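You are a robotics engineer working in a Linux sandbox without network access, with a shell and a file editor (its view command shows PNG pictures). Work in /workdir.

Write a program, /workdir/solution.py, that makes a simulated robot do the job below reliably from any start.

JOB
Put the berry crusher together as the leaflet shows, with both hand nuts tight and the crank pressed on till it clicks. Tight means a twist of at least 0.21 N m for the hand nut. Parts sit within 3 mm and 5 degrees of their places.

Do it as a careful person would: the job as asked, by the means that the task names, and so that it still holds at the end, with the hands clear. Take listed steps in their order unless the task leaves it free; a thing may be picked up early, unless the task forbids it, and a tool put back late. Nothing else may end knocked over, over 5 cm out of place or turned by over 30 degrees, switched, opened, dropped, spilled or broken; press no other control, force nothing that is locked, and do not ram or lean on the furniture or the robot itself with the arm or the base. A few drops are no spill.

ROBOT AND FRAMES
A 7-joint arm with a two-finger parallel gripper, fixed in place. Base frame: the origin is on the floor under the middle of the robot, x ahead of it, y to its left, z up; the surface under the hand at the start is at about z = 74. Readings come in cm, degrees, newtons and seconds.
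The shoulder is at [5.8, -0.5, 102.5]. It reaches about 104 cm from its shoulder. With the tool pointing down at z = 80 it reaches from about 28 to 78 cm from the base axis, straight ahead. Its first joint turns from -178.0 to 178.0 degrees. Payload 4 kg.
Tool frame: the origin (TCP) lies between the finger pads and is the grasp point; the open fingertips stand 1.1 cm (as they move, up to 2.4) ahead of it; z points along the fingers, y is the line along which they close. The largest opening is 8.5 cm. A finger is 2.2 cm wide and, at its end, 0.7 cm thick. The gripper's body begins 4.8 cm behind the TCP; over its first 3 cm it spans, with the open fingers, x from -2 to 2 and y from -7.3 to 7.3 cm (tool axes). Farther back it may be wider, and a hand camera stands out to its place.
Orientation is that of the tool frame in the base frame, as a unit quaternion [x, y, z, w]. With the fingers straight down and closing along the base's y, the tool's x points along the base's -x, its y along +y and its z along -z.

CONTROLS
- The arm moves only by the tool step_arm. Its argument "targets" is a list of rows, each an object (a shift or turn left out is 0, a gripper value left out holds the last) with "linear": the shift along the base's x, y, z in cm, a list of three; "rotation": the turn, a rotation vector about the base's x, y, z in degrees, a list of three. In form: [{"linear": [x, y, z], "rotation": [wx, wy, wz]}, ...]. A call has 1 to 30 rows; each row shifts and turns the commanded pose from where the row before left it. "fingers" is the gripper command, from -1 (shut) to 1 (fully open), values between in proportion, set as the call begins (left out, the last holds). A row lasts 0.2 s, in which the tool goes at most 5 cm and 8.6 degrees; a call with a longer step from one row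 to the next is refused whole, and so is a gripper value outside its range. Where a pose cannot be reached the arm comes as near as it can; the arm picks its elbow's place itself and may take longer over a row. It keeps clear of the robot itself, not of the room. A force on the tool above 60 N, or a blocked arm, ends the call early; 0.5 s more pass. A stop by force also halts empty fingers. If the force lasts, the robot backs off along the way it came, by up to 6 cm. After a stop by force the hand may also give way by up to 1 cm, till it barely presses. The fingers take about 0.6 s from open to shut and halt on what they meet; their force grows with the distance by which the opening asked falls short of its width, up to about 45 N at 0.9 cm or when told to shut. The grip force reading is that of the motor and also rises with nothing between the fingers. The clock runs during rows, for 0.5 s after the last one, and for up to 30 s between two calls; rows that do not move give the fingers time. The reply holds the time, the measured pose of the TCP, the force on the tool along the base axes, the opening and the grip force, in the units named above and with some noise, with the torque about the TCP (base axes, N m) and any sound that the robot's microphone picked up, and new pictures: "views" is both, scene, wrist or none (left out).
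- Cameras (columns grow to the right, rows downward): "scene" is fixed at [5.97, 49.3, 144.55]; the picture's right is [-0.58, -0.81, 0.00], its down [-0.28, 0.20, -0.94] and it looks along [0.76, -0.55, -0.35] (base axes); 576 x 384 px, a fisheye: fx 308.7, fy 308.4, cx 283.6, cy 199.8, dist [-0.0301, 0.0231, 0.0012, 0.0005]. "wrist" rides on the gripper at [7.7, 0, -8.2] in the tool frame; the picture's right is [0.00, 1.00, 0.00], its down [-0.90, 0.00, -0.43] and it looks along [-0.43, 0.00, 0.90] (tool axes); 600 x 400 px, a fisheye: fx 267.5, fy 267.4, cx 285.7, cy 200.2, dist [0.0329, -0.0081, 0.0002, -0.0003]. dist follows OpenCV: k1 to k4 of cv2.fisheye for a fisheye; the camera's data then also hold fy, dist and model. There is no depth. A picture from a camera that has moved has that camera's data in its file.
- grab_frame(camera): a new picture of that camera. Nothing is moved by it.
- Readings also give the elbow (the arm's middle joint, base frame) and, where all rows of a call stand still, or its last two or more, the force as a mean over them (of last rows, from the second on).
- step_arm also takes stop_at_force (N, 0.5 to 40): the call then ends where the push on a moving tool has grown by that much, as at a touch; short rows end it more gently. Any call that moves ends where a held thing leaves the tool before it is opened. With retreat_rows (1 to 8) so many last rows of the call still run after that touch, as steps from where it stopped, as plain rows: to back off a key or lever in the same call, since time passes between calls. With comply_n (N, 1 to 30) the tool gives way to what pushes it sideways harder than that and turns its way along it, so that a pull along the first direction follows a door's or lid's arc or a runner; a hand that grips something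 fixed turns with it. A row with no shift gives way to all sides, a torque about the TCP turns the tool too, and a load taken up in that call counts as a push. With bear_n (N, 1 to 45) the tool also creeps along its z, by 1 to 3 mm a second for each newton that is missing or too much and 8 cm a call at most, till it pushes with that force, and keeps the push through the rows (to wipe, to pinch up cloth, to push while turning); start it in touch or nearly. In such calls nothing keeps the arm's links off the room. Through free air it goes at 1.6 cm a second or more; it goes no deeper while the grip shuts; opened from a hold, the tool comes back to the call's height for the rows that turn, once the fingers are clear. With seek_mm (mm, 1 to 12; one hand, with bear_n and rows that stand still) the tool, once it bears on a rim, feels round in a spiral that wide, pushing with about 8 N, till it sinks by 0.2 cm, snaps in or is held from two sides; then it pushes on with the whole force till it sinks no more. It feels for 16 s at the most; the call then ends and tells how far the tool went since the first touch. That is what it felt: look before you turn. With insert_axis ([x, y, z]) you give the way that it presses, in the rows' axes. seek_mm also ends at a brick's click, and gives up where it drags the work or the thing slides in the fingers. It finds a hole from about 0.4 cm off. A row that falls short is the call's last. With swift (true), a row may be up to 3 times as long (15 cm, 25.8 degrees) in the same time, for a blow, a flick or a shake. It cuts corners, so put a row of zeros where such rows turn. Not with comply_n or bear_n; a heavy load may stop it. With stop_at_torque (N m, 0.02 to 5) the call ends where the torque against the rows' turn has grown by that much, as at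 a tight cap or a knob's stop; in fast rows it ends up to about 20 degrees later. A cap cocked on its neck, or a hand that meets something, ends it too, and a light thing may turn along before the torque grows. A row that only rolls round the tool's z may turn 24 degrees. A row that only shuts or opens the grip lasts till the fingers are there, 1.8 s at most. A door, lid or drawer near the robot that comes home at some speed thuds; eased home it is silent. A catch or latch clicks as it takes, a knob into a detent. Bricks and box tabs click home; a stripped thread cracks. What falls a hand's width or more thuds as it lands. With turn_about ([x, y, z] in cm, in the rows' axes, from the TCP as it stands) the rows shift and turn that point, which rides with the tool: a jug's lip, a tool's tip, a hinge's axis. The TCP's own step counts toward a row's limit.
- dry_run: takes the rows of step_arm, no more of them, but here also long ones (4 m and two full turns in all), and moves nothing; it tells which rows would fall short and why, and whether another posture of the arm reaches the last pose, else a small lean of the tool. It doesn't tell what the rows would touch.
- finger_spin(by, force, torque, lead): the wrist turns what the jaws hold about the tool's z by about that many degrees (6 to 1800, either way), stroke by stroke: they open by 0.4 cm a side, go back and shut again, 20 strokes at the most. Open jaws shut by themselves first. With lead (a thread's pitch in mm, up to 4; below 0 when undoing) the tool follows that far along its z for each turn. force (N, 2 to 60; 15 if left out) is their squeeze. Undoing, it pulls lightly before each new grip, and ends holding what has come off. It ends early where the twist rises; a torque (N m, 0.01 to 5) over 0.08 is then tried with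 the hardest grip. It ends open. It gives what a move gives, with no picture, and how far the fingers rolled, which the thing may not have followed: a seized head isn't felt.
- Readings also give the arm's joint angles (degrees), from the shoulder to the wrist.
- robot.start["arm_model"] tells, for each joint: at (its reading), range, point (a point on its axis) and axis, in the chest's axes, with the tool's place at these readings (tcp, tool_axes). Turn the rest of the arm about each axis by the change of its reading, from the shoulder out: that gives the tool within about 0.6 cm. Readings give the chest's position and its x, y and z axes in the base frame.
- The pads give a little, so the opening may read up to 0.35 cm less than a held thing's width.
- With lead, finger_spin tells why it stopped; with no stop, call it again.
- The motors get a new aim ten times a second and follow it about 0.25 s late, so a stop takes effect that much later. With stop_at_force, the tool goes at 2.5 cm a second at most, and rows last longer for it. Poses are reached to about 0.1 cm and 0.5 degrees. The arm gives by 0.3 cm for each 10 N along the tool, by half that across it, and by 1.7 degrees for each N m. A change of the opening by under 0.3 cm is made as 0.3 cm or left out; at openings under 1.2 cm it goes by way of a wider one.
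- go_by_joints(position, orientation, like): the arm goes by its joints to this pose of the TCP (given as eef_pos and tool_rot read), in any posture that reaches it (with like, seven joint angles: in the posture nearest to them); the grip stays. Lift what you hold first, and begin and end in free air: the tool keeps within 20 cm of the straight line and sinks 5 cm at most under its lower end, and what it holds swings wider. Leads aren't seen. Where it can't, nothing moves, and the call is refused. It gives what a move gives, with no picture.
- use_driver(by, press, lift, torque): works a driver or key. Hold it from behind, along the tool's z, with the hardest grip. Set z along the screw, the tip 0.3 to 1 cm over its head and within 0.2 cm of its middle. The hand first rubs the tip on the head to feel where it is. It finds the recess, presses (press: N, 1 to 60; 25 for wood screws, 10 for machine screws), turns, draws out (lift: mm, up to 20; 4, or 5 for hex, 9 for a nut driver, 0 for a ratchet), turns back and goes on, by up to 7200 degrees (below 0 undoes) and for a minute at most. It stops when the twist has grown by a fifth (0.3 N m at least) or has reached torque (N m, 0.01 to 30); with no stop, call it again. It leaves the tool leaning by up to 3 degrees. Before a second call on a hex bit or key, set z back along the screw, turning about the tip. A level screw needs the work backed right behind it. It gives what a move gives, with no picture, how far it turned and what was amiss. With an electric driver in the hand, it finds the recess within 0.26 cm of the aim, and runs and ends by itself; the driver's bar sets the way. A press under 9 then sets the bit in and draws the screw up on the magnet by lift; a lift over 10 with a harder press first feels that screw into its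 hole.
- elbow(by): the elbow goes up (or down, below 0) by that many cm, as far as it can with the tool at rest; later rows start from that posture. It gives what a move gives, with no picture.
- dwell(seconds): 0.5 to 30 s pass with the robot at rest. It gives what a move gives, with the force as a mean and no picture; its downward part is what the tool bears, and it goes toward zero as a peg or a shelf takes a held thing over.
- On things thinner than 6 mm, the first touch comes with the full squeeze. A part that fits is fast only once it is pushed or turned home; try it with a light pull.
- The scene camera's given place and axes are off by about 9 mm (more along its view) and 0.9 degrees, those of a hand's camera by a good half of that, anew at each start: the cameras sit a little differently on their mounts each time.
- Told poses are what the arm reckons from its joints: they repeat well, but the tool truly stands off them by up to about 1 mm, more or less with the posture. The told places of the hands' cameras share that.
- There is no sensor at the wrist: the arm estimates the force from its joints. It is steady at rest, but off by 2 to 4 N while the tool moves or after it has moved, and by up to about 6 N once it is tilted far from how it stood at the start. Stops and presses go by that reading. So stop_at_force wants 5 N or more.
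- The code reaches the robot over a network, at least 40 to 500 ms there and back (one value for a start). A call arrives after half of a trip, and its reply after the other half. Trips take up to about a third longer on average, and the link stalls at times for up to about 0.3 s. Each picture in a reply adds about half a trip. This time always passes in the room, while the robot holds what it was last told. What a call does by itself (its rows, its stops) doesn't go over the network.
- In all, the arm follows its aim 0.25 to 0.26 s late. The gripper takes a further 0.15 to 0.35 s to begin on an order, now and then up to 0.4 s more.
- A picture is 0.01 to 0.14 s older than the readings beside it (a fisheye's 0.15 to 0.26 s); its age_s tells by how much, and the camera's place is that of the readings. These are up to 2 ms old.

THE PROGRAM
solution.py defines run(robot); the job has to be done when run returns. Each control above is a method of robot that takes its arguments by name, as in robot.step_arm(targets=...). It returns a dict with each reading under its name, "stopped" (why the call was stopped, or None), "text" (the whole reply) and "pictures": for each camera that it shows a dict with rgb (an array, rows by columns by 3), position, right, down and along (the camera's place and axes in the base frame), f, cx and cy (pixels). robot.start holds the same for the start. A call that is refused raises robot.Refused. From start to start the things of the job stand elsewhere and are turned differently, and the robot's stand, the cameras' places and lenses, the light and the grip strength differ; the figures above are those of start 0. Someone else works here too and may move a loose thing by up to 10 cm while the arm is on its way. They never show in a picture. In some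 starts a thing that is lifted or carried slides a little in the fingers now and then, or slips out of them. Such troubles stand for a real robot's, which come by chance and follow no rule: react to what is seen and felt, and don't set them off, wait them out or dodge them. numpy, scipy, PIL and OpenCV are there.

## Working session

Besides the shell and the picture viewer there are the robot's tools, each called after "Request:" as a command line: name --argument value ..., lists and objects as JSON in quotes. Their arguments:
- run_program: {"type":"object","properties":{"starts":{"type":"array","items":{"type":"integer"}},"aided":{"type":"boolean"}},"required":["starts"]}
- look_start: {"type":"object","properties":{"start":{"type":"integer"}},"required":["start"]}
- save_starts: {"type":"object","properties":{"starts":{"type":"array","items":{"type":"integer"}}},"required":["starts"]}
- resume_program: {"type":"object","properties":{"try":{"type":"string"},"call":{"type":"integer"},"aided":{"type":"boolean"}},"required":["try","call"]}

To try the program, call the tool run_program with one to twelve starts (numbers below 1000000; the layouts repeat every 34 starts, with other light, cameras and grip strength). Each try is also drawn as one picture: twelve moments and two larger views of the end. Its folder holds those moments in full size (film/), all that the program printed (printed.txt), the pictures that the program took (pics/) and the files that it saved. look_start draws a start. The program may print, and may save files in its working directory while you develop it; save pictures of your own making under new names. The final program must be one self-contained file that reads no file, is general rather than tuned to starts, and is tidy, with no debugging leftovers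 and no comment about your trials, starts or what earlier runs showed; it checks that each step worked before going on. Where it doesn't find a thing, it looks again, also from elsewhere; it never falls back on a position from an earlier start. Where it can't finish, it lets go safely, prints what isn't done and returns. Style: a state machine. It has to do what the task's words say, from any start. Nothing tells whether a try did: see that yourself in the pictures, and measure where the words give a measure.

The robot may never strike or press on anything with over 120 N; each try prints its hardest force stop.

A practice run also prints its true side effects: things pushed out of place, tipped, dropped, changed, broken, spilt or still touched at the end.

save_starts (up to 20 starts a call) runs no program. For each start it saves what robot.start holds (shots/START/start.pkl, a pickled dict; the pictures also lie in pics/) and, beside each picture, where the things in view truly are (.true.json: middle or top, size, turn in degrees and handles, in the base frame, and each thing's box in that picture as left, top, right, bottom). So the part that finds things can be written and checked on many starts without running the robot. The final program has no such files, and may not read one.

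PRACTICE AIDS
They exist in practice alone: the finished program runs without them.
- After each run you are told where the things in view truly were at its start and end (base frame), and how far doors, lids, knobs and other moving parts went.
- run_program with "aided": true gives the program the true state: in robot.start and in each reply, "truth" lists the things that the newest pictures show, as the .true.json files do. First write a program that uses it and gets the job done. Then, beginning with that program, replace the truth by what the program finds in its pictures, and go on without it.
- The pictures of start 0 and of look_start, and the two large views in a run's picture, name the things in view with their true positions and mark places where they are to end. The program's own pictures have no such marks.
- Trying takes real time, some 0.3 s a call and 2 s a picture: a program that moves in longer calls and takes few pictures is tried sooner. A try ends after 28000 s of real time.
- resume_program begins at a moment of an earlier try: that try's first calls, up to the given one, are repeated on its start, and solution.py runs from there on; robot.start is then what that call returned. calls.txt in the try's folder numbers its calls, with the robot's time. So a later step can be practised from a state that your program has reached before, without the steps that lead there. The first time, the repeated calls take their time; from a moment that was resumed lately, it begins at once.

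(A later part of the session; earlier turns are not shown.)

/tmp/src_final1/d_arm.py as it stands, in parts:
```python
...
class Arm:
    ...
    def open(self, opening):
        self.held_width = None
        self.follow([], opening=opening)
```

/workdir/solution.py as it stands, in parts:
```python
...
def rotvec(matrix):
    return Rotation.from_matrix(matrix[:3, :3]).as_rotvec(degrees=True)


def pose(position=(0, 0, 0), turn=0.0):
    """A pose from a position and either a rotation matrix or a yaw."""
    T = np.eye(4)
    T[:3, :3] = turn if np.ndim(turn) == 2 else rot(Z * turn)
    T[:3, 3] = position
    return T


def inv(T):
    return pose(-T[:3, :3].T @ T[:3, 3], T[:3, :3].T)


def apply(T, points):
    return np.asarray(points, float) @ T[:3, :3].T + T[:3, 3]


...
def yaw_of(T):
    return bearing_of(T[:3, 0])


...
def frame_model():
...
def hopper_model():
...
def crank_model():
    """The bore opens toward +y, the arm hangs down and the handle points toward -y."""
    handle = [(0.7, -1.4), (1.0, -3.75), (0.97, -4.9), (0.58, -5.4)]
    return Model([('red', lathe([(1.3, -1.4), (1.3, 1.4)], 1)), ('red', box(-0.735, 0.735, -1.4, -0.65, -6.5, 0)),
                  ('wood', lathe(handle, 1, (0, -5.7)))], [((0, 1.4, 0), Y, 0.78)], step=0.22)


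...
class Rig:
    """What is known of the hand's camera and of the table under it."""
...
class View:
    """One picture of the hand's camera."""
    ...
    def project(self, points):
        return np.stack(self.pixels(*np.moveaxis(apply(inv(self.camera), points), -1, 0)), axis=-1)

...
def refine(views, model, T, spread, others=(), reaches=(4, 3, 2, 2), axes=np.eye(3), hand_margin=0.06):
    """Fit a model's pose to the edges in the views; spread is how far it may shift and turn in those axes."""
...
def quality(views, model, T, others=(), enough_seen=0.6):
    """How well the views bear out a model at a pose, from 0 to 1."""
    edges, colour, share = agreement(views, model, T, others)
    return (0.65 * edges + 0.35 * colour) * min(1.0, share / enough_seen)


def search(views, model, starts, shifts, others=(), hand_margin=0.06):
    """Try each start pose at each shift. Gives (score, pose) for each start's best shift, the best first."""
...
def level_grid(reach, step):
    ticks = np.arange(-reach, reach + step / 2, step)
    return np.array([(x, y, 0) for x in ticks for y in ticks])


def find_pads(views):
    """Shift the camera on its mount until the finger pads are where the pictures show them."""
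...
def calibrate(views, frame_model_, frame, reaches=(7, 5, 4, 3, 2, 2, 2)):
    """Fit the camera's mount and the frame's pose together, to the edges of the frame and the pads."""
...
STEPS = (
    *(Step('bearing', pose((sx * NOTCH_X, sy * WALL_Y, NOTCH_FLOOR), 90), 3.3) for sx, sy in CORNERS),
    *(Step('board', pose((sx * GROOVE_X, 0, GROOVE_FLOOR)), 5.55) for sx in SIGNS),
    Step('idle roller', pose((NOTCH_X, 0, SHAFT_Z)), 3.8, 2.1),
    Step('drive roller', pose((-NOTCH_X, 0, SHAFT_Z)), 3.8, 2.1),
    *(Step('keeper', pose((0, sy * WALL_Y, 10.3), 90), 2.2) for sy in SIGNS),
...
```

Request:
run_program --starts '[408,413,418,423,428,433,438,441]'

```text
start 408: the program ran to its end; ended at 843 s after 203 calls; force stops 0; side effects: none; picture: runs/044_start408/film.png
truly, at the start (base frame, cm): brass bearing middle [72.1, -2.8, 75.7], turned 60.0 degrees; brass bearing middle [63.4, 10.5, 75.7], turned 72.0 degrees; brass bearing middle [67.9, -24.9, 75.7], turned 83.0 degrees; brass bearing middle [41.9, -11.3, 75.7], turned -123.0 degrees; splash board middle [47.4, 40.4, 77.6], turned -36.0 degrees; splash board middle [44.8, 36.8, 77.6], turned -36.0 degrees; long drive roller middle [56.3, -26.4, 77.2], turned -14.0 degrees; black idle roller middle [49.2, -23.7, 77.2], turned -14.0 degrees; keeper bar middle [70.0, -15.5, 74.9], turned 179.0 degrees; keeper bar middle [56.5, 21.9, 74.9], turned -174.0 degrees; red hopper middle [45.6, 20.6, 77.6], turned 4.0 degrees; hand nut middle [44.3, -56.3, 75.3], turned 10.0 degrees; hand nut middle [64.9, 30.9, 75.3], turned -14.0 degrees; red crank middle [43.2, -42.1, 79.6], turned -72.0 degrees; roller cradle middle [53.0, -24.6, 75.8], turned -104.0 degrees
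truly, at the end (base frame, cm): brass bearing middle [56.7, 2.3, 83.5], turned 90.0 degrees; brass bearing middle [61.4, 2.3, 83.5], turned 90.0 degrees; brass bearing middle [61.3, -8.4, 83.5], turned 90.0 degrees; brass bearing middle [56.6, -8.3, 83.5], turned -90.0 degrees; splash board middle [64.5, -3.1, 82.4], turned -90.0 degrees; long drive roller middle [56.7, -3.9, 83.5], turned 0.0 degrees; black idle roller middle [61.4, -3.0, 83.5], turned 0.0 degrees; keeper bar middle [59.0, -8.3, 85.2], turned -90.0 degrees; keeper bar middle [59.1, 2.3, 85.2], turned 90.0 degrees; red hopper middle [59.1, -2.9, 88.8], turned -90.0 degrees; hand nut middle [59.1, -8.3, 87.5], turned 16.0 degrees; hand nut middle [59.0, 2.2, 87.5], turned -78.0 degrees; red crank middle [56.6, -14.7, 80.8], turned 3.0 degrees; roller cradle middle [51.8, -27.1, 75.8], turned -104.0 degrees; crank rest middle [42.7, -40.6, 77.9], turned -72.0 degrees; leaflet middle [90.4, 6.3, 87.3], turned -98.0 degrees
The berry crusher is put together.

start 413: the program ran to its end; ended at 953 s after 215 calls; force stops 0; side effects: none; picture: runs/044_start413/film.png
truly, at the start (base frame, cm): brass bearing middle [64.3, -6.5, 75.7], turned -122.0 degrees; brass bearing middle [61.3, 0.6, 75.7], turned 158.0 degrees; brass bearing middle [56.3, -30.5, 75.7], turned 142.0 degrees; brass bearing middle [57.5, -61.2, 75.7], turned -104.0 degrees; splash board middle [57.8, 22.5, 77.6], turned -5.0 degrees; splash board middle [57.4, 18.1, 77.6], turned -5.0 degrees; long drive roller middle [64.2, -47.5, 77.2], turned -2.0 degrees; black idle roller middle [56.6, -46.2, 77.2], turned -2.0 degrees; keeper bar middle [39.3, -29.0, 74.9], turned 167.0 degrees; keeper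 bar middle [41.5, 29.3, 74.9], turned -23.0 degrees; red hopper middle [47.1, 1.5, 77.6], turned 8.0 degrees; hand nut middle [39.6, -58.3, 75.3], turned -53.0 degrees; hand nut middle [73.0, 21.2, 75.3], turned -176.0 degrees; red crank middle [46.3, -57.1, 79.6], turned -96.0 degrees; board stand middle [57.6, 20.3, 75.2], turned -95.0 degrees
truly, at the end (base frame, cm): brass bearing middle [61.4, -23.3, 83.5], turned -90.0 degrees; brass bearing middle [56.7, -23.3, 83.5], turned -90.0 degrees; splash board middle [64.5, -18.1, 82.4], turned -90.0 degrees; long drive roller middle [56.7, -18.9, 83.5], turned 180.0 degrees; black idle roller middle [61.3, -18.0, 83.5], turned 0.0 degrees; keeper bar middle [59.1, -23.3, 85.2], turned -90.0 degrees; red hopper middle [59.1, -18.0, 88.8], turned 90.0 degrees; hand nut middle [59.1, -23.3, 87.5], turned 14.0 degrees; red crank middle [56.7, -29.7, 80.8], turned 0.0 degrees; roller cradle middle [60.5, -46.3, 75.8], turned -92.0 degrees; leaflet middle [87.6, -19.5, 87.3], turned -75.0 degrees; crank rest middle [46.5, -55.5, 77.9], turned -96.0 degrees
The berry crusher is put together.

start 418: the program ran to its end; ended at 921 s after 207 calls; force stops 0; side effects: none; picture: runs/044_start418/film.png
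truly, at the start (base frame, cm): brass bearing middle [58.4, -9.8, 75.7], turned 97.0 degrees; brass bearing middle [49.2, 19.4, 75.7], turned -38.0 degrees; brass bearing middle [45.2, -16.0, 75.7], turned -119.0 degrees; brass bearing middle [43.9, -2.3, 75.7], turned -130.0 degrees; splash board middle [47.6, 52.1, 77.6], turned 0.0 degrees; splash board middle [47.7, 47.7, 77.6], turned 0.0 degrees; long drive roller middle [66.4, -25.1, 77.2], turned 4.0 degrees; black idle roller middle [58.7, -24.7, 77.2], turned 4.0 degrees; keeper bar middle [47.7, -26.9, 74.9], turned 65.0 degrees; keeper bar middle [42.7, 12.3, 74.9], turned 171.0 degrees; red hopper middle [52.1, 32.9, 77.6], turned 3.0 degrees; hand nut middle [51.3, -10.0, 75.3], turned -104.0 degrees; hand nut middle [70.5, 47.2, 75.3], turned -102.0 degrees; red crank middle [56.6, -40.2, 79.6], turned -78.0 degrees; board stand middle [47.7, 49.9, 75.2], turned -90.0 degrees
truly, at the end (base frame, cm): brass bearing middle [61.4, 1.7, 83.5], turned -90.0 degrees; brass bearing middle [56.7, 1.7, 83.5], turned -90.0 degrees; splash board middle [64.5, 7.0, 82.4], turned 90.0 degrees; long drive roller middle [56.6, 6.1, 83.5], turned 0.0 degrees; black idle roller middle [61.3, 7.0, 83.5], turned 180.0 degrees; keeper bar middle [59.1, 1.6, 85.2], turned 90.0 degrees; red hopper middle [59.1, 6.9, 88.8], turned -90.0 degrees; hand nut middle [58.9, 1.7, 87.5], turned 176.0 degrees; red crank middle [56.8, -4.7, 80.8], turned 0.0 degrees; roller cradle middle [62.6, -24.4, 75.8], turned -86.0 degrees; leaflet middle [88.0, -5.7, 87.3], turned -94.0 degrees
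The berry crusher is put together.

start 423: the program ran to its end; ended at 894 s after 205 calls; force stops 0; side effects: none; picture: runs/044_start423/film.png
truly, at the start (base frame, cm): brass bearing middle [60.4, 5.8, 75.7], turned 162.0 degrees; brass bearing middle [40.5, -18.1, 75.7], turned 42.0 degrees; brass bearing middle [47.6, -21.1, 75.7], turned -93.0 degrees; brass bearing middle [35.3, -24.3, 75.7], turned 84.0 degrees; splash board middle [46.0, 40.8, 77.6], turned -4.0 degrees; splash board middle [45.7, 36.4, 77.6], turned -4.0 degrees; long drive roller middle [53.7, -35.5, 77.2], turned 0.0 degrees; black idle roller middle [46.1, -34.5, 77.2], turned 0.0 degrees; keeper bar middle [36.8, -46.0, 74.9], turned 175.0 degrees; keeper bar middle [58.5, 17.4, 74.9], turned -144.0 degrees; red hopper middle [42.6, 16.3, 77.6], turned -10.0 degrees; hand nut middle [35.3, -3.3, 75.3], turned 11.0 degrees; hand nut middle [60.1, 28.6, 75.3], turned 56.0 degrees; red crank middle [45.7, -54.2, 79.6], turned -62.0 degrees; leaflet middle [76.4, -3.2, 87.3], turned -91.0 degrees
truly, at the end (base frame, cm): brass bearing middle [51.7, -13.3, 83.5], turned 90.0 degrees; brass bearing middle [56.4, -13.3, 83.5], turned 91.0 degrees; long drive roller middle [51.7, -9.0, 83.5], turned 0.0 degrees; black idle roller middle [56.4, -8.0, 83.5], turned 0.0 degrees; keeper bar middle [54.1, -13.4, 85.2], turned -90.0 degrees; red hopper middle [54.1, -8.0, 88.8], turned -90.0 degrees; hand nut middle [54.0, -13.4, 87.5], turned -57.0 degrees; red crank middle [51.7, -19.8, 80.8], turned 6.0 degrees; roller cradle middle [49.9, -34.5, 75.8], turned -90.0 degrees; leaflet middle [76.4, -3.2, 87.3], turned -91.0 degrees
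The berry crusher is put together.

start 428: the program ran to its end; ended at 884 s after 203 calls; force stops 0; side effects: none; picture: runs/044_start428/film.png
truly, at the start (base frame, cm): brass bearing middle [61.6, 32.1, 75.7], turned 55.0 degrees; brass bearing middle [62.5, 16.7, 75.7], turned -25.0 degrees; brass bearing middle [52.5, -11.8, 75.7], turned -54.0 degrees; brass bearing middle [62.8, -16.9, 75.7], turned -85.0 degrees; splash board middle [60.3, 45.8, 77.6], turned 17.0 degrees; splash board middle [61.6, 41.6, 77.6], turned 17.0 degrees; long drive roller middle [55.4, -26.4, 77.2], turned -9.0 degrees; black idle roller middle [48.1, -24.3, 77.2], turned -9.0 degrees; keeper bar middle [68.7, -12.7, 74.9], turned -7.0 degrees; keeper bar middle [72.8, 25.0, 74.9], turned -66.0 degrees; red hopper middle [51.1, 27.7, 77.6], turned 1.0 degrees; hand nut middle [53.4, -46.0, 75.3], turned 101.0 degrees; hand nut middle [46.7, 11.3, 75.3], turned -93.0 degrees; red crank middle [45.0, -41.5, 79.6], turned -86.0 degrees
truly, at the end (base frame, cm): brass bearing middle [56.7, 7.3, 83.5], turned 90.0 degrees; brass bearing middle [61.4, 7.3, 83.5], turned -90.0 degrees; brass bearing middle [56.7, -3.4, 83.5], turned 90.0 degrees; brass bearing middle [61.4, -3.3, 83.5], turned -90.0 degrees; splash board middle [53.5, 2.0, 82.4], turned 90.0 degrees; splash board middle [64.5, 2.0, 82.4], turned 90.0 degrees; long drive roller middle [56.7, 1.1, 83.5], turned 0.0 degrees; black idle roller middle [61.4, 2.0, 83.5], turned 180.0 degrees; keeper bar middle [59.1, -3.4, 85.2], turned 90.0 degrees; keeper bar middle [59.0, 7.3, 85.2], turned -90.0 degrees; red hopper middle [59.1, 2.0, 88.8], turned -90.0 degrees; hand nut middle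 [58.9, -3.3, 87.5], turned 141.0 degrees; hand nut middle [59.1, 7.2, 87.5], turned -39.0 degrees; red crank middle [56.7, -9.7, 80.8], turned 6.0 degrees; roller cradle middle [51.8, -24.8, 75.8], turned -98.0 degrees; leaflet middle [84.5, -3.6, 87.3], turned -86.0 degrees
The berry crusher is put together.

start 433: the program ran to its end; ended at 946 s after 224 calls; force stops 0; side effects: none; picture: runs/044_start433/film.png
truly, at the start (base frame, cm): brass bearing middle [78.2, 16.9, 75.7], turned 146.0 degrees; brass bearing middle [75.3, 24.7, 75.7], turned 99.0 degrees; brass bearing middle [73.0, -35.4, 75.7], turned 75.0 degrees; brass bearing middle [66.2, -22.8, 75.7], turned 135.0 degrees; splash board middle [49.2, 31.4, 77.6], turned -31.0 degrees; splash board middle [46.9, 27.6, 77.6], turned -31.0 degrees; long drive roller middle [59.0, -34.9, 77.2], turned 1.0 degrees; black idle roller middle [51.3, -34.0, 77.2], turned 1.0 degrees; keeper bar middle [42.4, -41.6, 74.9], turned -76.0 degrees; keeper bar middle [68.2, 11.7, 74.9], turned -96.0 degrees; red hopper middle [49.0, 10.9, 77.6], turned 6.0 degrees; hand nut middle [44.3, -19.4, 75.3], turned -36.0 degrees; hand nut middle [59.9, 44.7, 75.3], turned -63.0 degrees; red crank middle [44.2, -53.5, 79.6], turned -111.0 degrees
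truly, at the end (base frame, cm): brass bearing middle [56.6, -13.3, 83.5], turned -90.0 degrees; brass bearing middle [61.4, -13.3, 83.5], turned 90.0 degrees; long drive roller middle [56.7, -8.9, 83.5], turned 0.0 degrees; black idle roller middle [61.4, -8.0, 83.5], turned 0.0 degrees; keeper bar middle [59.1, -13.4, 85.2], turned -90.0 degrees; red hopper middle [59.1, -8.0, 88.8], turned -90.0 degrees; hand nut middle [59.0, -13.4, 87.5], turned -60.0 degrees; red crank middle [56.6, -19.7, 80.8], turned 9.0 degrees; roller cradle middle [55.1, -33.9, 75.8], turned -88.0 degrees; leaflet middle [94.1, -9.3, 87.3], turned -92.0 degrees
The berry crusher is put together.

start 438: the program ran to its end; ended at 1183 s after 283 calls; force stops 0; side effects: none; picture: runs/044_start438/film.png
truly, at the start (base frame, cm): brass bearing middle [44.2, 6.6, 75.7], turned 15.0 degrees; brass bearing middle [52.4, 45.3, 75.7], turned -15.0 degrees; brass bearing middle [43.5, -8.9, 75.7], turned 109.0 degrees; brass bearing middle [41.7, 0.2, 75.7], turned -161.0 degrees; splash board middle [50.6, 38.7, 77.6], turned 14.0 degrees; splash board middle [51.6, 34.4, 77.6], turned 14.0 degrees; long drive roller middle [65.5, -32.8, 77.2], turned 4.0 degrees; black idle roller middle [57.9, -32.3, 77.2], turned 4.0 degrees; keeper bar middle [58.1, -19.7, 74.9], turned -99.0 degrees; keeper bar middle [63.7, 14.6, 74.9], turned 139.0 degrees; red hopper middle [47.6, 20.6, 77.6], turned 3.0 degrees; hand nut middle [50.1, -36.6, 75.3], turned 23.0 degrees; hand nut middle [70.8, 36.8, 75.3], turned 44.0 degrees; red crank middle [43.0, -35.1, 79.6], turned -89.0 degrees; crank rest middle [43.0, -33.5, 77.9], turned -89.0 degrees; roller cradle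 middle [61.7, -32.0, 75.8], turned -86.0 degrees
truly, at the end (base frame, cm): brass bearing middle [56.7, -8.3, 83.5], turned 91.0 degrees; brass bearing middle [61.4, -8.3, 83.5], turned -90.0 degrees; splash board middle [64.5, -3.1, 82.4], turned -90.0 degrees; long drive roller middle [56.6, -4.0, 83.5], turned 0.0 degrees; black idle roller middle [61.4, -3.0, 83.5], turned 0.0 degrees; keeper bar middle [59.0, -8.3, 85.2], turned -90.0 degrees; red hopper middle [59.1, -2.9, 88.8], turned -90.0 degrees; hand nut middle [59.1, -8.3, 87.5], turned -4.0 degrees; red crank middle [56.7, -14.8, 80.8], turned 0.0 degrees; roller cradle middle [61.7, -32.0, 75.8], turned -86.0 degrees; crank rest middle [43.0, -33.5, 77.9], turned -89.0 degrees; leaflet middle [85.0, 0.1, 87.3], turned -91.0 degrees
The berry crusher is put together.

start 441: the program ran to its end; ended at 1311 s after 309 calls; force stops 0; side effects: none; picture: runs/044_start441/film.png
truly, at the start (base frame, cm): brass bearing middle [63.7, 31.9, 75.7], turned -179.0 degrees; brass bearing middle [38.5, 38.1, 75.7], turned 85.0 degrees; brass bearing middle [83.6, 2.6, 75.7], turned -178.0 degrees; brass bearing middle [72.8, 18.3, 75.7], turned 1.0 degrees; splash board middle [16.7, 47.6, 77.6], turned 24.0 degrees; splash board middle [18.5, 43.5, 77.6], turned 24.0 degrees; long drive roller middle [73.3, 2.1, 77.2], turned 47.0 degrees; black idle roller middle [67.4, -2.8, 77.2], turned 47.0 degrees; keeper bar middle [48.5, 11.2, 74.9], turned -127.0 degrees; keeper bar middle [51.3, 45.5, 74.9], turned -84.0 degrees; red hopper middle [29.1, 33.2, 77.6], turned 43.0 degrees; hand nut middle [55.6, 4.8, 75.3], turned 169.0 degrees; hand nut middle [38.7, 18.0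, 75.3], turned -62.0 degrees; red crank middle [65.0, -13.1, 79.6], turned -47.0 degrees; crank rest middle [64.0, -11.9, 77.9], turned -47.0 degrees
truly, at the end (base frame, cm): brass bearing middle [59.9, 19.9, 83.5], turned 135.0 degrees; brass bearing middle [52.4, 27.4, 83.5], turned 135.0 degrees; brass bearing middle [49.0, 24.1, 83.5], turned -45.0 degrees; brass bearing middle [56.6, 16.5, 83.5], turned -45.0 degrees; long drive roller middle [53.5, 19.5, 83.5], turned 45.0 degrees; black idle roller middle [56.2, 23.5, 83.5], turned 45.0 degrees; keeper bar middle [58.3, 18.2, 85.2], turned -45.0 degrees; keeper bar middle [50.8, 25.7, 85.2], turned -45.0 degrees; red hopper middle [54.5, 22.1, 88.8], turned -45.0 degrees; hand nut middle [50.6, 25.7, 87.5], turned 168.0 degrees; hand nut middle [58.3, 18.1, 87.5], turned -49.0 degrees; red crank middle [61.1, 11.8, 80.8], turned 51.0 degrees; roller cradle middle [70.0, -0.1, 75.8], turned -42.0 degrees; crank rest middle [64.0, -11.9, 77.9], turned -47.0 degrees
The berry crusher is put together.
```

```bash
cd /workdir && ls runs/044_start433 runs/044_start433/film | head -40; ls runs/044_start433/pics | tail -5; cat runs/044_start433/printed.txt | head; tail -12 runs/044_start433/calls.txt | cut -c1-260
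```

```text
runs/044_start433:
calls.txt
film
film.png
pics
printed.txt
solution.py

runs/044_start433/film:
00_0s.png
01_26s.png
02_49s.png
03_96s.png
04_126s.png
05_165s.png
06_250s.png
07_315s.png
08_390s.png
09_522s.png
10_735s.png
11_946s.png
259_wrist.png
265_wrist.json
265_wrist.png
266_wrist.json
266_wrist.png
The berry crusher is put together.
213 923.8 s step_arm
214 925.3 s step_arm
215 930.3 s step_arm
216 932.0 s step_arm
217 935.2 s step_arm
218 938.2 s step_arm
219 939.4 s step_arm
220 940.4 s step_arm
221 942.2 s step_arm
222 943.1 s step_arm
223 944.8 s step_arm
224 946.3 s step_arm
```

View /workdir/runs/044_start433/film.png

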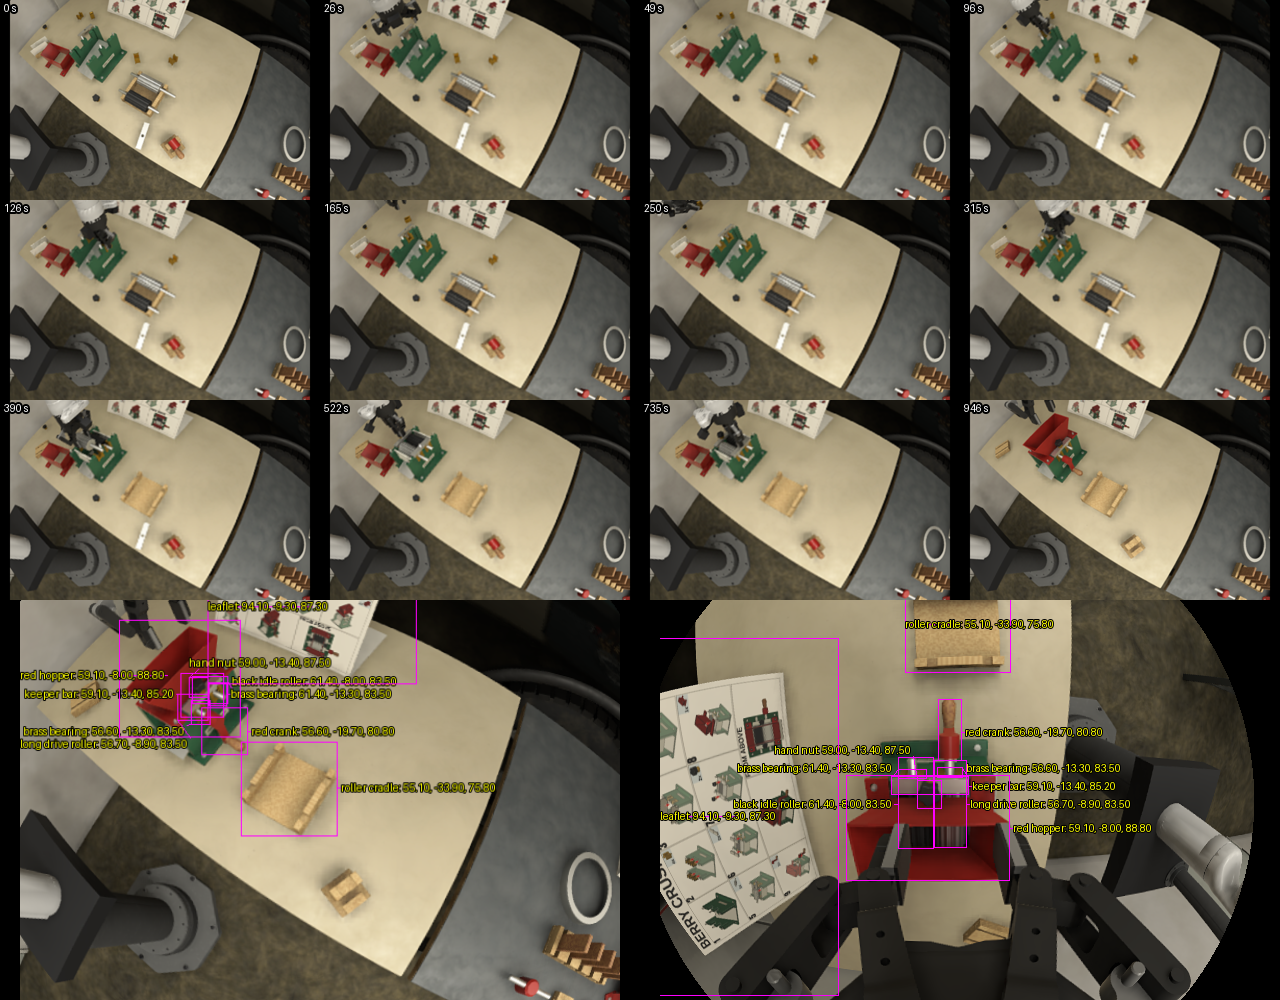

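```bash
cd /workdir && sed -n 1,60p dev/harness.py; ls runs/044_start433/pics | head -24; cat runs/044_start433/pics/266_wrist.json | head -c 900; head -12 runs/044_start433/calls.txt; ls shots | head -50; python3 - <<'P'
import json,glob
for f in sorted(glob.glob('/workdir/shots/0/**/*.true.json',recursive=True))[:1]:
    for t in json.load(open(f)) if isinstance(json.load(open(f)),list) else json.load(open(f)).get('things',[]):
        if 'crank' in str(t): print(t)
P
```

```text
import sys; _argv=sys.argv; sys.argv=sys.argv[:1]
exec(open('/workdir/dev/show.py').read()); sys.argv=_argv
_src=open('/workdir/dev/t_log.py').read()
def d6(A,B):
    D=inv(A)@B; return '%s %s'%(D[:3,3].round(2),rotvec(D).round(1))
LOG=[]
exec(_src[_src.index('def restore'):_src.index('def run(robot)')])
class Stub:
    class Refused(Exception): pass
_cache={}
def jobs(run,*states):
    """yields (n, job, d) at each entry of those states"""
    if run not in _cache:
        d=pickle.load(open(f'/workdir/runs/{run}/log.pkl','rb')); r=Stub(); r.start=d['start']; _cache[run]=d,Assembly(r)
    d,job=_cache[run]
    for i,(n,st,snap) in enumerate(d['snaps']):
        if st in states:
            restore(job,snap,d); job.next=[s for _,s,_ in d['snaps'][i+1:i+6] if not s.startswith('tool_')]; job.pic=snap['pic']
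            job.pics=lambda k: View(job.rig,d['log'][snap['pic']+k]['pic'],d['log'][snap['pic']+k]['width'])
            job.snap_after=d['snaps'][i+1][2] if i+1<len(d['snaps']) else None
            yield n,job,d
RUNS=[os.path.basename(p[:-8]) for p in sorted(glob.glob('/workdir/runs/*/log.pkl')) if p>='/workdir/runs/014' and '015' not in p] if (os:=__import__('os')) else []
000_scene.json
000_scene.png
000_wrist.json
000_wrist.png
003_wrist.json
003_wrist.png
004_wrist.json
004_wrist.png
006_wrist.json
006_wrist.png
007_wrist.json
007_wrist.png
009_wrist.json
009_wrist.png
010_wrist.json
010_wrist.png
013_wrist.json
013_wrist.png
015_wrist.json
015_wrist.png
016_wrist.json
016_wrist.png
018_wrist.json
018_wrist.png
{"position": [56.37, -25.18, 98.89], "right": [-0.9999, 0.0167, -0.001], "down": [0.0147, 0.9093, 0.4157], "along": [0.0079, 0.4157, -0.9095], "f": 267.5, "cx": 285.7, "cy": 200.2, "fy": 267.4, "dist": [0.0329, -0.0081, 0.0002, -0.0003], "model": "fisheye", "age_s": 0.185}1 8.2 s go_by_joints
2 9.0 s step_arm
3 14.2 s step_arm
4 17.1 s step_arm
5 19.7 s step_arm
6 23.2 s step_arm
7 25.8 s step_arm
8 28.1 s elbow
9 31.2 s step_arm
10 33.8 s step_arm
11 36.2 s step_arm
12 40.3 s step_arm
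0
1
10
11
12
13
14
15
16
17
18
19
2
20
21
22
23
24
25
26
27
28
29
3
30
31
32
33
4
5
6
7
8
9
{'name': 'red crank', 'centre': [43.2, -42.1, 79.6], 'size': [8.0, 2.6, 6.8], 'yaw': -72.0, 'tilt': 90, 'foot_top_z': [75.6, 83.6], 'box': [424, 281, 433, 291]}
{'name': 'crank rest', 'centre': [42.7, -40.6, 77.9], 'size': [6.0, 6.0, 7.8], 'yaw': -72.0, 'tilt': 0, 'foot_top_z': [74.0, 81.8], 'box': [413, 284, 435, 311]}
```

```bash
cd /workdir && cat > dev/endcheck.py <<'P'
"""endcheck.py RUN...: fit the crank freely to the last wrist pictures of a run (no log needed)"""
import sys, json, glob, os, pickle
from PIL import Image
src=open('/workdir/solution.py').read()
exec(src)
start=pickle.load(open('/workdir/shots/0/start.pkl','rb'))
def pic(f):
    d=json.load(open(f[:-4]+'.json')); d['rgb']=np.array(Image.open(f).convert('RGB')); return d
T0=pose(start['eef_pos'],Rotation.from_quat(start['tool_rot']).as_matrix())
tiles=[]
for spec in sys.argv[1:]:
    run,x,y,yaw=spec.split(':'); 
    fs=sorted(glob.glob(f'/workdir/runs/{run}/pics/*_wrist.png'))
    rig=Rig(start['pictures']['wrist'],T0)
    views=[View(rig,pic(f),8.5) for f in fs[:7]]
    rig.table_colour=views[1].table
    find_pads(views[:2])
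    fm=frame_model(); F=pose((float(x),float(y),74),float(yaw))
    F=search([views[1]],fm,[F@pose(turn=a) for a in (-3,0,3)],level_grid(3,0.3))[0][1]
    F=refine([views[1]],fm,F,(2,2,1,.1,.1,10),reaches=(6,5,4,3,2))
    F=calibrate(views[1:],fm,F)
    place=F@STEPS[-1].place; cm=crank_model()
    last=[View(rig,pic(f),3.4) for f in fs[-2:]]
    others=[(fm,F),(hopper_model(),F@STEPS[-2].place)]
    T=refine(last,cm,place,(0.3,0.3,0.3,10,10,10),others,reaches=(6,5,4,3,2,2),axes=place[:3,:3])
    D=inv(place)@T
    print(run,'frame',F[:3,3].round(2),round(yaw_of(F),1),'crank off',D[:3,3].round(2),'turn (x, y=swing, z=yaw)',rotvec(D).round(1),'q',round(quality(last,cm,T,others),2),
          '| q if yawed +9:',round(quality(last,cm,place@pose(turn=9),others),2),'square:',round(quality(last,cm,place,others),2))
    v=last[-1]; c=v.project(apply(place,[(0,-1,-2)]))[0].astype(int)
    im=np.pad(v.rgb,((80,80),(80,80),(0,0)))[c[1]:c[1]+160,c[0]:c[0]+160]
    tiles.append(cv2.resize(im,None,fx=3,fy=3,interpolation=cv2.INTER_CUBIC))
Image.fromarray(np.hstack(tiles)).save('/tmp/a.png')
P
python3 dev/endcheck.py 044_start433:59:-8:0 044_start423:54:-8:0 044_start413:59:-18:0 044_start441:54.5:22:45
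```

```text
044_start433 frame [58.85 -8.07 73.86] -0.3 crank off [-0.03  0.06 -0.13] turn (x, y=swing, z=yaw) [-0.3 -0.3 -0.8] q 0.98 | q if yawed +9: 0.48 square: 0.95
044_start423 frame [53.92 -8.04 74.03] -0.0 crank off [ 0.04  0.01 -0.16] turn (x, y=swing, z=yaw) [-0.1 -0.2  0.1] q 0.99 | q if yawed +9: 0.44 square: 0.9
044_start413 frame [ 59.05 -17.97  74.02] 0.1 crank off [-0.03  0.02 -0.14] turn (x, y=swing, z=yaw) [-0.1 -2.  -0.2] q 0.99 | q if yawed +9: 0.59 square: 0.69
044_start441 frame [54.36 21.9  73.97] 45.0 crank off [-0.07 -0.14 -0.12] turn (x, y=swing, z=yaw) [-0.2 -0.  -0.6] q 0.98 | q if yawed +9: 0.35 square: 0.49
```

View /tmp/a.png

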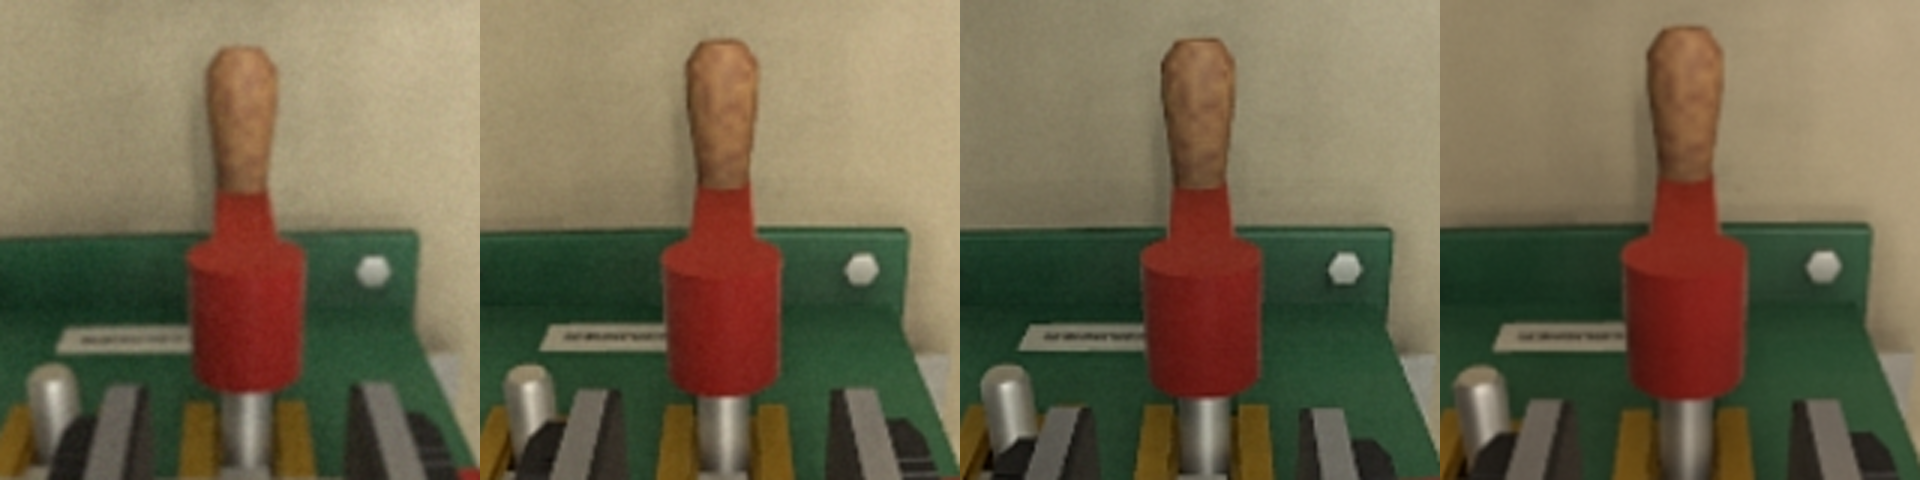

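Request:
run_program --starts '[444,449,454,459,464,469,473,479]'

```text
start 444: the program ran to its end; ended at 1153 s after 276 calls; force stops 0; side effects: none; picture: runs/045_start444/film.png
truly, at the start (base frame, cm): brass bearing middle [58.7, 20.7, 75.7], turned 97.0 degrees; brass bearing middle [60.7, 11.6, 75.7], turned -104.0 degrees; brass bearing middle [72.4, -14.4, 75.7], turned 155.0 degrees; brass bearing middle [47.0, -15.4, 75.7], turned 10.0 degrees; splash board middle [55.1, 34.8, 77.6], turned 7.0 degrees; splash board middle [55.6, 30.5, 77.6], turned 7.0 degrees; long drive roller middle [59.5, -31.5, 77.2], turned 4.0 degrees; black idle roller middle [51.9, -31.0, 77.2], turned 4.0 degrees; keeper bar middle [43.8, -29.0, 74.9], turned -150.0 degrees; keeper bar middle [70.5, 23.2, 74.9], turned 139.0 degrees; red hopper middle [47.8, 15.0, 77.6], turned 2.0 degrees; hand nut middle [71.6, -33.0, 75.3], turned 113.0 degrees; hand nut middle [76.2, 0.7, 75.3], turned 108.0 degrees; red crank middle [50.3, -46.2, 79.6], turned -86.0 degrees; board stand middle [55.3, 32.6, 75.2], turned -83.0 degrees
truly, at the end (base frame, cm): brass bearing middle [61.4, -13.3, 83.5], turned -90.0 degrees; brass bearing middle [56.7, -13.3, 83.5], turned 90.0 degrees; splash board middle [64.5, -8.0, 82.4], turned -90.0 degrees; long drive roller middle [56.7, -8.9, 83.5], turned 0.0 degrees; black idle roller middle [61.4, -8.1, 83.5], turned 0.0 degrees; keeper bar middle [59.1, -13.3, 85.2], turned -90.0 degrees; red hopper middle [59.1, -8.0, 88.8], turned -90.0 degrees; hand nut middle [58.9, -13.2, 87.5], turned 123.0 degrees; red crank middle [56.7, -19.7, 80.8], turned 3.0 degrees; roller cradle middle [55.7, -33.0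, 75.8], turned -86.0 degrees; crank rest middle [50.2, -44.6, 77.9], turned -86.0 degrees; leaflet middle [94.3, -9.1, 87.3], turned -94.0 degrees
The berry crusher is put together.

start 449: the program ran to its end; ended at 1105 s after 260 calls; force stops 0; side effects: none; picture: runs/045_start449/film.png
truly, at the start (base frame, cm): brass bearing middle [43.0, 18.9, 75.7], turned -68.0 degrees; brass bearing middle [40.5, 56.0, 75.7], turned 29.0 degrees; brass bearing middle [53.8, 12.5, 75.7], turned -25.0 degrees; brass bearing middle [62.3, -4.1, 75.7], turned -176.0 degrees; splash board middle [12.7, 50.2, 77.6], turned 43.0 degrees; splash board middle [15.8, 47.0, 77.6], turned 43.0 degrees; long drive roller middle [71.0, 7.3, 77.2], turned 45.0 degrees; black idle roller middle [64.9, 2.6, 77.2], turned 45.0 degrees; keeper bar middle [72.6, 16.8, 74.9], turned -156.0 degrees; keeper bar middle [47.8, 44.3, 74.9], turned -168.0 degrees; red hopper middle [31.1, 37.9, 77.6], turned 53.0 degrees; hand nut middle [60.2, 19.8, 75.3], turned 3.0 degrees; hand nut middle [42.2, 63.2, 75.3], turned -165.0 degrees; red crank middle [75.6, -9.9, 79.6], turned -52.0 degrees; roller cradle middle [67.7, 5.4, 75.8], turned -45.0 degrees; crank rest middle [74.6, -8.7, 77.9], turned -52.0 degrees
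truly, at the end (base frame, cm): brass bearing middle [49.0, 31.1, 83.5], turned -45.0 degrees; brass bearing middle [52.3, 34.5, 83.5], turned -45.0 degrees; brass bearing middle [56.6, 23.6, 83.5], turned 135.0 degrees; brass bearing middle [59.9, 26.9, 83.5], turned -45.0 degrees; splash board middle [58.4, 32.9, 82.4], turned -45.0 degrees; long drive roller middle [53.4, 26.7, 83.5], turned 45.0 degrees; black idle roller middle [56.1, 30.7, 83.5], turned 45.0 degrees; keeper bar middle [58.2, 25.4, 85.2], turned -45.0 degrees; keeper bar middle [50.8, 32.8, 85.2], turned 135.0 degrees; red hopper middle [54.5, 29.1, 88.8], turned -45.0 degrees; hand nut middle [58.3, 25.2, 87.5], turned -13.0 degrees; hand nut middle [50.6, 32.8, 87.5], turned -177.0 degrees; red crank middle [61.0, 19.1, 80.8], turned 56.0 degrees; roller cradle middle [67.7, 5.3, 75.8], turned -45.0 degrees; leaflet middle [73.3, 53.1, 87.3], turned -35.0 degrees; crank rest middle [74.6, -8.7, 77.9], turned -52.0 degrees
The berry crusher is put together.

start 454: the program ran to its end; ended at 817 s after 193 calls; force stops 0; side effects: none; picture: runs/045_start454/film.png
truly, at the start (base frame, cm): brass bearing middle [55.3, 9.9, 75.7], turned 130.0 degrees; brass bearing middle [48.9, -36.6, 75.7], turned 7.0 degrees; brass bearing middle [41.1, -11.3, 75.7], turned -9.0 degrees; brass bearing middle [58.5, 0.9, 75.7], turned 117.0 degrees; splash board middle [52.2, 24.6, 77.6], turned 24.0 degrees; splash board middle [54.0, 20.6, 77.6], turned 24.0 degrees; long drive roller middle [61.4, -54.7, 77.2], turned 9.0 degrees; black idle roller middle [53.8, -54.9, 77.2], turned 9.0 degrees; keeper bar middle [66.3, -32.6, 74.9], turned -31.0 degrees; keeper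 bar middle [67.1, -13.8, 74.9], turned -162.0 degrees; red hopper middle [42.3, 1.7, 77.6], turned 4.0 degrees; hand nut middle [40.7, -42.5, 75.3], turned 94.0 degrees; hand nut middle [72.7, 13.3, 75.3], turned 144.0 degrees; red crank middle [38.7, -66.1, 79.6], turned -95.0 degrees
truly, at the end (base frame, cm): brass bearing middle [56.4, -28.3, 83.5], turned 90.0 degrees; brass bearing middle [51.7, -28.3, 83.5], turned 90.0 degrees; splash board middle [48.5, -23.1, 82.4], turned -90.0 degrees; splash board middle [59.5, -23.1, 82.4], turned -90.0 degrees; long drive roller middle [51.6, -23.9, 83.5], turned 180.0 degrees; black idle roller middle [56.3, -23.0, 83.5], turned 0.0 degrees; keeper bar middle [54.1, -28.3, 85.2], turned -90.0 degrees; red hopper middle [54.1, -23.0, 88.8], turned 90.0 degrees; hand nut middle [54.0, -28.2, 87.5], turned 64.0 degrees; red crank middle [51.6, -34.7, 80.8], turned 13.0 degrees; roller cradle middle [57.6, -54.3, 75.8], turned -81.0 degrees; leaflet middle [83.9, -27.3, 87.3], turned -97.0 degrees
The berry crusher is put together.

start 459: the program ran to its end; ended at 900 s after 212 calls; force stops 0; side effects: none; picture: runs/045_start459/film.png
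truly, at the start (base frame, cm): brass bearing middle [61.6, 5.7, 75.7], turned -10.0 degrees; brass bearing middle [53.7, 6.0, 75.7], turned -27.0 degrees; brass bearing middle [53.5, -41.6, 75.7], turned -116.0 degrees; splash board middle [52.9, 37.7, 77.6], turned 24.0 degrees; splash board middle [54.7, 33.6, 77.6], turned 24.0 degrees; long drive roller middle [61.2, -31.3, 77.2], turned -11.0 degrees; black idle roller middle [53.9, -28.9, 77.2], turned -11.0 degrees; keeper bar middle [48.0, -13.5, 74.9], turned -127.0 degrees; keeper bar middle [69.6, 25.4, 74.9], turned 41.0 degrees; red hopper middle [52.2, 18.5, 77.6], turned 4.0 degrees; hand nut middle [73.1, -36.7, 75.3], turned 99.0 degrees; hand nut middle [69.1, 8.3, 75.3], turned -23.0 degrees; red crank middle [53.1, -55.1, 79.6], turned -108.0 degrees; board stand middle [53.8, 35.6, 75.2], turned -66.0 degrees
truly, at the end (base frame, cm): brass bearing middle [66.4, -2.7, 83.5], turned -90.0 degrees; brass bearing middle [61.7, -2.7, 83.5], turned -90.0 degrees; brass bearing middle [66.4, -13.3, 83.5], turned -90.0 degrees; brass bearing middle [61.7, -13.4, 83.5], turned 90.0 degrees; long drive roller middle [61.7, -8.9, 83.5], turned -1.0 degrees; black idle roller middle [66.4, -7.9, 83.5], turned 0.0 degrees; keeper bar middle [64.1, -13.3, 85.2], turned -90.0 degrees; keeper bar middle [64.1, -2.7, 85.2], turned 90.0 degrees; red hopper middle [64.1, -8.0, 88.8], turned -90.0 degrees; hand nut middle [64.0, -13.2, 87.5], turned 87.0 degrees; hand nut middle [64.1, -2.8, 87.5], turned -39.0 degrees; red crank middle [61.6, -19.7, 80.8], turned 9.0 degrees; roller cradle middle [56.9, -32.2, 75.8], turned -101.0 degrees; leaflet middle [88.1, 1.6, 87.3], turned -89.0 degrees
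The berry crusher is put together.

start 464: the program ran to its end; ended at 840 s after 196 calls; force stops 0; side effects: none; picture: runs/045_start464/film.png
truly, at the start (base frame, cm): brass bearing middle [39.2, -12.0, 75.7], turned 100.0 degrees; brass bearing middle [35.7, 4.1, 75.7], turned 121.0 degrees; brass bearing middle [51.6, 14.9, 75.7], turned 172.0 degrees; brass bearing middle [42.6, 13.6, 75.7], turned 43.0 degrees; splash board middle [43.4, 47.6, 77.6], turned 9.0 degrees; splash board middle [44.1, 43.2, 77.6], turned 9.0 degrees; long drive roller middle [60.0, -20.3, 77.2], turned 40.0 degrees; black idle roller middle [53.5, -24.4, 77.2], turned 40.0 degrees; keeper bar middle [38.6, -21.7, 74.9], turned -148.0 degrees; keeper bar middle [71.3, 33.1, 74.9], turned 46.0 degrees; red hopper middle [45.8, 28.7, 77.6], turned -5.0 degrees; hand nut middle [37.7, -1.2, 75.3], turned 65.0 degrees; hand nut middle [68.4, 9.9, 75.3], turned -35.0 degrees; red crank middle [50.0, -42.9, 79.6], turned -119.0 degrees; roller cradle middle [56.5, -21.9, 75.8], turned -50.0 degrees; crank rest middle [50.8, -41.5, 77.9], turned -119.0 degrees
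truly, at the end (base frame, cm): brass bearing middle [56.4, -3.3, 83.5], turned 90.0 degrees; brass bearing middle [56.4, 7.3, 83.5], turned -90.0 degrees; brass bearing middle [51.7, 7.3, 83.5], turned 90.0 degrees; brass bearing middle [51.7, -3.3, 83.5], turned -90.0 degrees; splash board middle [48.5, 2.1, 82.4], turned 90.0 degrees; splash board middle [59.5, 2.0, 82.4], turned 90.0 degrees; long drive roller middle [51.7, 1.1, 83.5], turned 0.0 degrees; black idle roller middle [56.4, 2.0, 83.5], turned -180.0 degrees; keeper bar middle [54.1, 7.3, 85.2], turned -90.0 degrees; keeper bar middle [54.1, -3.2, 85.2], turned 90.0 degrees; red hopper middle [54.1, 2.1, 88.8], turned -90.0 degrees; hand nut middle [54.1, -3.3, 87.5], turned -3.0 degrees; hand nut middle [54.1, 7.2, 87.5], turned -41.0 degrees; red crank middle [51.6, -9.7, 80.8], turned 30.0 degrees; roller cradle middle [56.4, -21.9, 75.8], turned -50.0 degrees; leaflet middle [85.7, -5.7, 87.3], turned -92.0 degrees
The berry crusher is put together.

start 469: the program ran to its end; ended at 898 s after 212 calls; force stops 0; side effects: none; picture: runs/045_start469/film.png
truly, at the start (base frame, cm): brass bearing middle [74.4, 25.6, 75.7], turned -56.0 degrees; brass bearing middle [73.6, 7.5, 75.7], turned 177.0 degrees; brass bearing middle [52.0, -6.8, 75.7], turned -35.0 degrees; brass bearing middle [82.1, -14.6, 75.7], turned -2.0 degrees; splash board middle [60.8, 40.3, 77.6], turned 21.0 degrees; splash board middle [62.4, 36.2, 77.6], turned 21.0 degrees; long drive roller middle [62.3, -34.1, 77.2], turned 8.0 degrees; black idle roller middle [54.6, -34.2, 77.2], turned 8.0 degrees; keeper bar middle [51.8, -22.1, 74.9], turned 89.0 degrees; keeper bar middle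 [52.3, 3.4, 74.9], turned -86.0 degrees; red hopper middle [57.4, 18.1, 77.6], turned 11.0 degrees; hand nut middle [51.0, -12.7, 75.3], turned 78.0 degrees; hand nut middle [50.4, 39.7, 75.3], turned -179.0 degrees; red crank middle [55.9, -52.0, 79.6], turned -55.0 degrees; roller cradle middle [58.5, -33.6, 75.8], turned -82.0 degrees
truly, at the end (base frame, cm): brass bearing middle [66.4, -13.4, 83.5], turned -90.0 degrees; brass bearing middle [61.7, -13.3, 83.5], turned -90.0 degrees; long drive roller middle [61.7, -8.9, 83.5], turned 0.0 degrees; black idle roller middle [66.4, -8.0, 83.5], turned 0.0 degrees; keeper bar middle [64.1, -13.3, 85.2], turned 90.0 degrees; red hopper middle [64.1, -7.9, 88.8], turned -90.0 degrees; hand nut middle [64.0, -13.2, 87.5], turned 87.0 degrees; red crank middle [61.7, -19.7, 80.8], turned 8.0 degrees; roller cradle middle [58.4, -33.6, 75.8], turned -81.0 degrees
The berry crusher is put together.

start 473: the program ran to its end; ended at 884 s after 217 calls; force stops 0; side effects: none; picture: runs/045_start473/film.png
truly, at the start (base frame, cm): brass bearing middle [40.6, -30.8, 75.7], turned 59.0 degrees; brass bearing middle [11.5, -50.4, 75.7], turned -27.0 degrees; brass bearing middle [30.5, -29.3, 75.7], turned 17.0 degrees; brass bearing middle [43.2, -58.6, 75.7], turned -115.0 degrees; splash board middle [71.2, -10.7, 77.6], turned -48.0 degrees; splash board middle [68.0, -13.6, 77.6], turned -48.0 degrees; long drive roller middle [19.2, -62.3, 77.2], turned -47.0 degrees; black idle roller middle [14.8, -56.0, 77.2], turned -47.0 degrees; keeper bar middle [19.0, -39.5, 74.9], turned -94.0 degrees; keeper bar middle [64.9, -0.8, 74.9], turned -57.0 degrees; red hopper middle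 [48.9, -17.0, 77.6], turned -43.0 degrees; hand nut middle [30.3, -70.6, 75.3], turned 39.0 degrees; hand nut middle [55.8, -27.7, 75.3], turned 151.0 degrees; red crank middle [-1.1, -62.8, 79.6], turned -143.0 degrees; roller cradle middle [17.5, -58.8, 75.8], turned -137.0 degrees
truly, at the end (base frame, cm): brass bearing middle [34.2, -45.9, 83.5], turned 44.0 degrees; brass bearing middle [37.5, -49.3, 83.5], turned 45.0 degrees; splash board middle [43.5, -47.8, 82.4], turned -135.0 degrees; long drive roller middle [37.3, -42.8, 83.5], turned -46.0 degrees; black idle roller middle [41.2, -45.5, 83.5], turned -45.0 degrees; keeper bar middle [35.9, -47.6, 85.2], turned -135.0 degrees; red hopper middle [39.7, -43.9, 88.8], turned -135.0 degrees; hand nut middle [35.9, -47.5, 87.5], turned 41.0 degrees; red crank middle [29.6, -50.4, 80.8], turned 43.0 degrees; roller cradle middle [17.4, -58.8, 75.8], turned -137.0 degrees; leaflet middle [59.8, -62.6, 87.3], turned -138.0 degrees; crank rest middle [0.1, -61.8, 77.9], turned -143.0 degrees
The berry crusher is put together.

start 479: the program ran to its end; ended at 913 s after 226 calls; force stops 0; side effects: none; picture: runs/045_start479/film.png
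truly, at the start (base frame, cm): brass bearing middle [70.7, -17.8, 75.7], turned 77.0 degrees; brass bearing middle [75.1, 20.4, 75.7], turned -132.0 degrees; brass bearing middle [48.1, -10.3, 75.7], turned -83.0 degrees; brass bearing middle [50.4, -3.1, 75.7], turned -118.0 degrees; splash board middle [52.6, 39.2, 77.6], turned 5.0 degrees; splash board middle [53.0, 34.8, 77.6], turned 5.0 degrees; long drive roller middle [63.6, -23.6, 77.2], turned -8.0 degrees; black idle roller middle [56.2, -21.6, 77.2], turned -8.0 degrees; keeper bar middle [48.9, -29.6, 74.9], turned 165.0 degrees; keeper bar middle [66.2, 28.1, 74.9], turned 2.0 degrees; red hopper middle [52.7, 15.9, 77.6], turned 8.0 degrees; hand nut middle [46.0, -22.0, 75.3], turned -4.0 degrees; hand nut middle [75.0, 15.2, 75.3], turned -138.0 degrees; red crank middle [60.3, -45.3, 79.6], turned -56.0 degrees
truly, at the end (base frame, cm): brass bearing middle [66.4, -8.4, 83.5], turned 90.0 degrees; brass bearing middle [66.4, 2.3, 83.5], turned -90.0 degrees; brass bearing middle [61.7, -8.3, 83.5], turned 90.0 degrees; brass bearing middle [61.7, 2.3, 83.5], turned 90.0 degrees; long drive roller middle [61.6, -3.9, 83.5], turned 0.0 degrees; black idle roller middle [66.3, -3.1, 83.5], turned 0.0 degrees; keeper bar middle [64.0, -8.3, 85.2], turned -90.0 degrees; keeper bar middle [64.1, 2.3, 85.2], turned -90.0 degrees; red hopper middle [64.1, -2.9, 88.8], turned -90.0 degrees; hand nut middle [64.1, -8.3, 87.5], turned -4.0 degrees; hand nut middle [63.9, 2.3, 87.5], turned 176.0 degrees; red crank middle [61.5, -14.7, 80.8], turned 180.0 degrees; roller cradle middle [59.2, -24.7, 75.8], turned -98.0 degrees; crank rest middle [59.4, -44.0, 77.9], turned -56.0 degrees; leaflet middle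 [89.7, -12.2, 87.3], turned -85.0 degrees
The berry crusher is put together.
```

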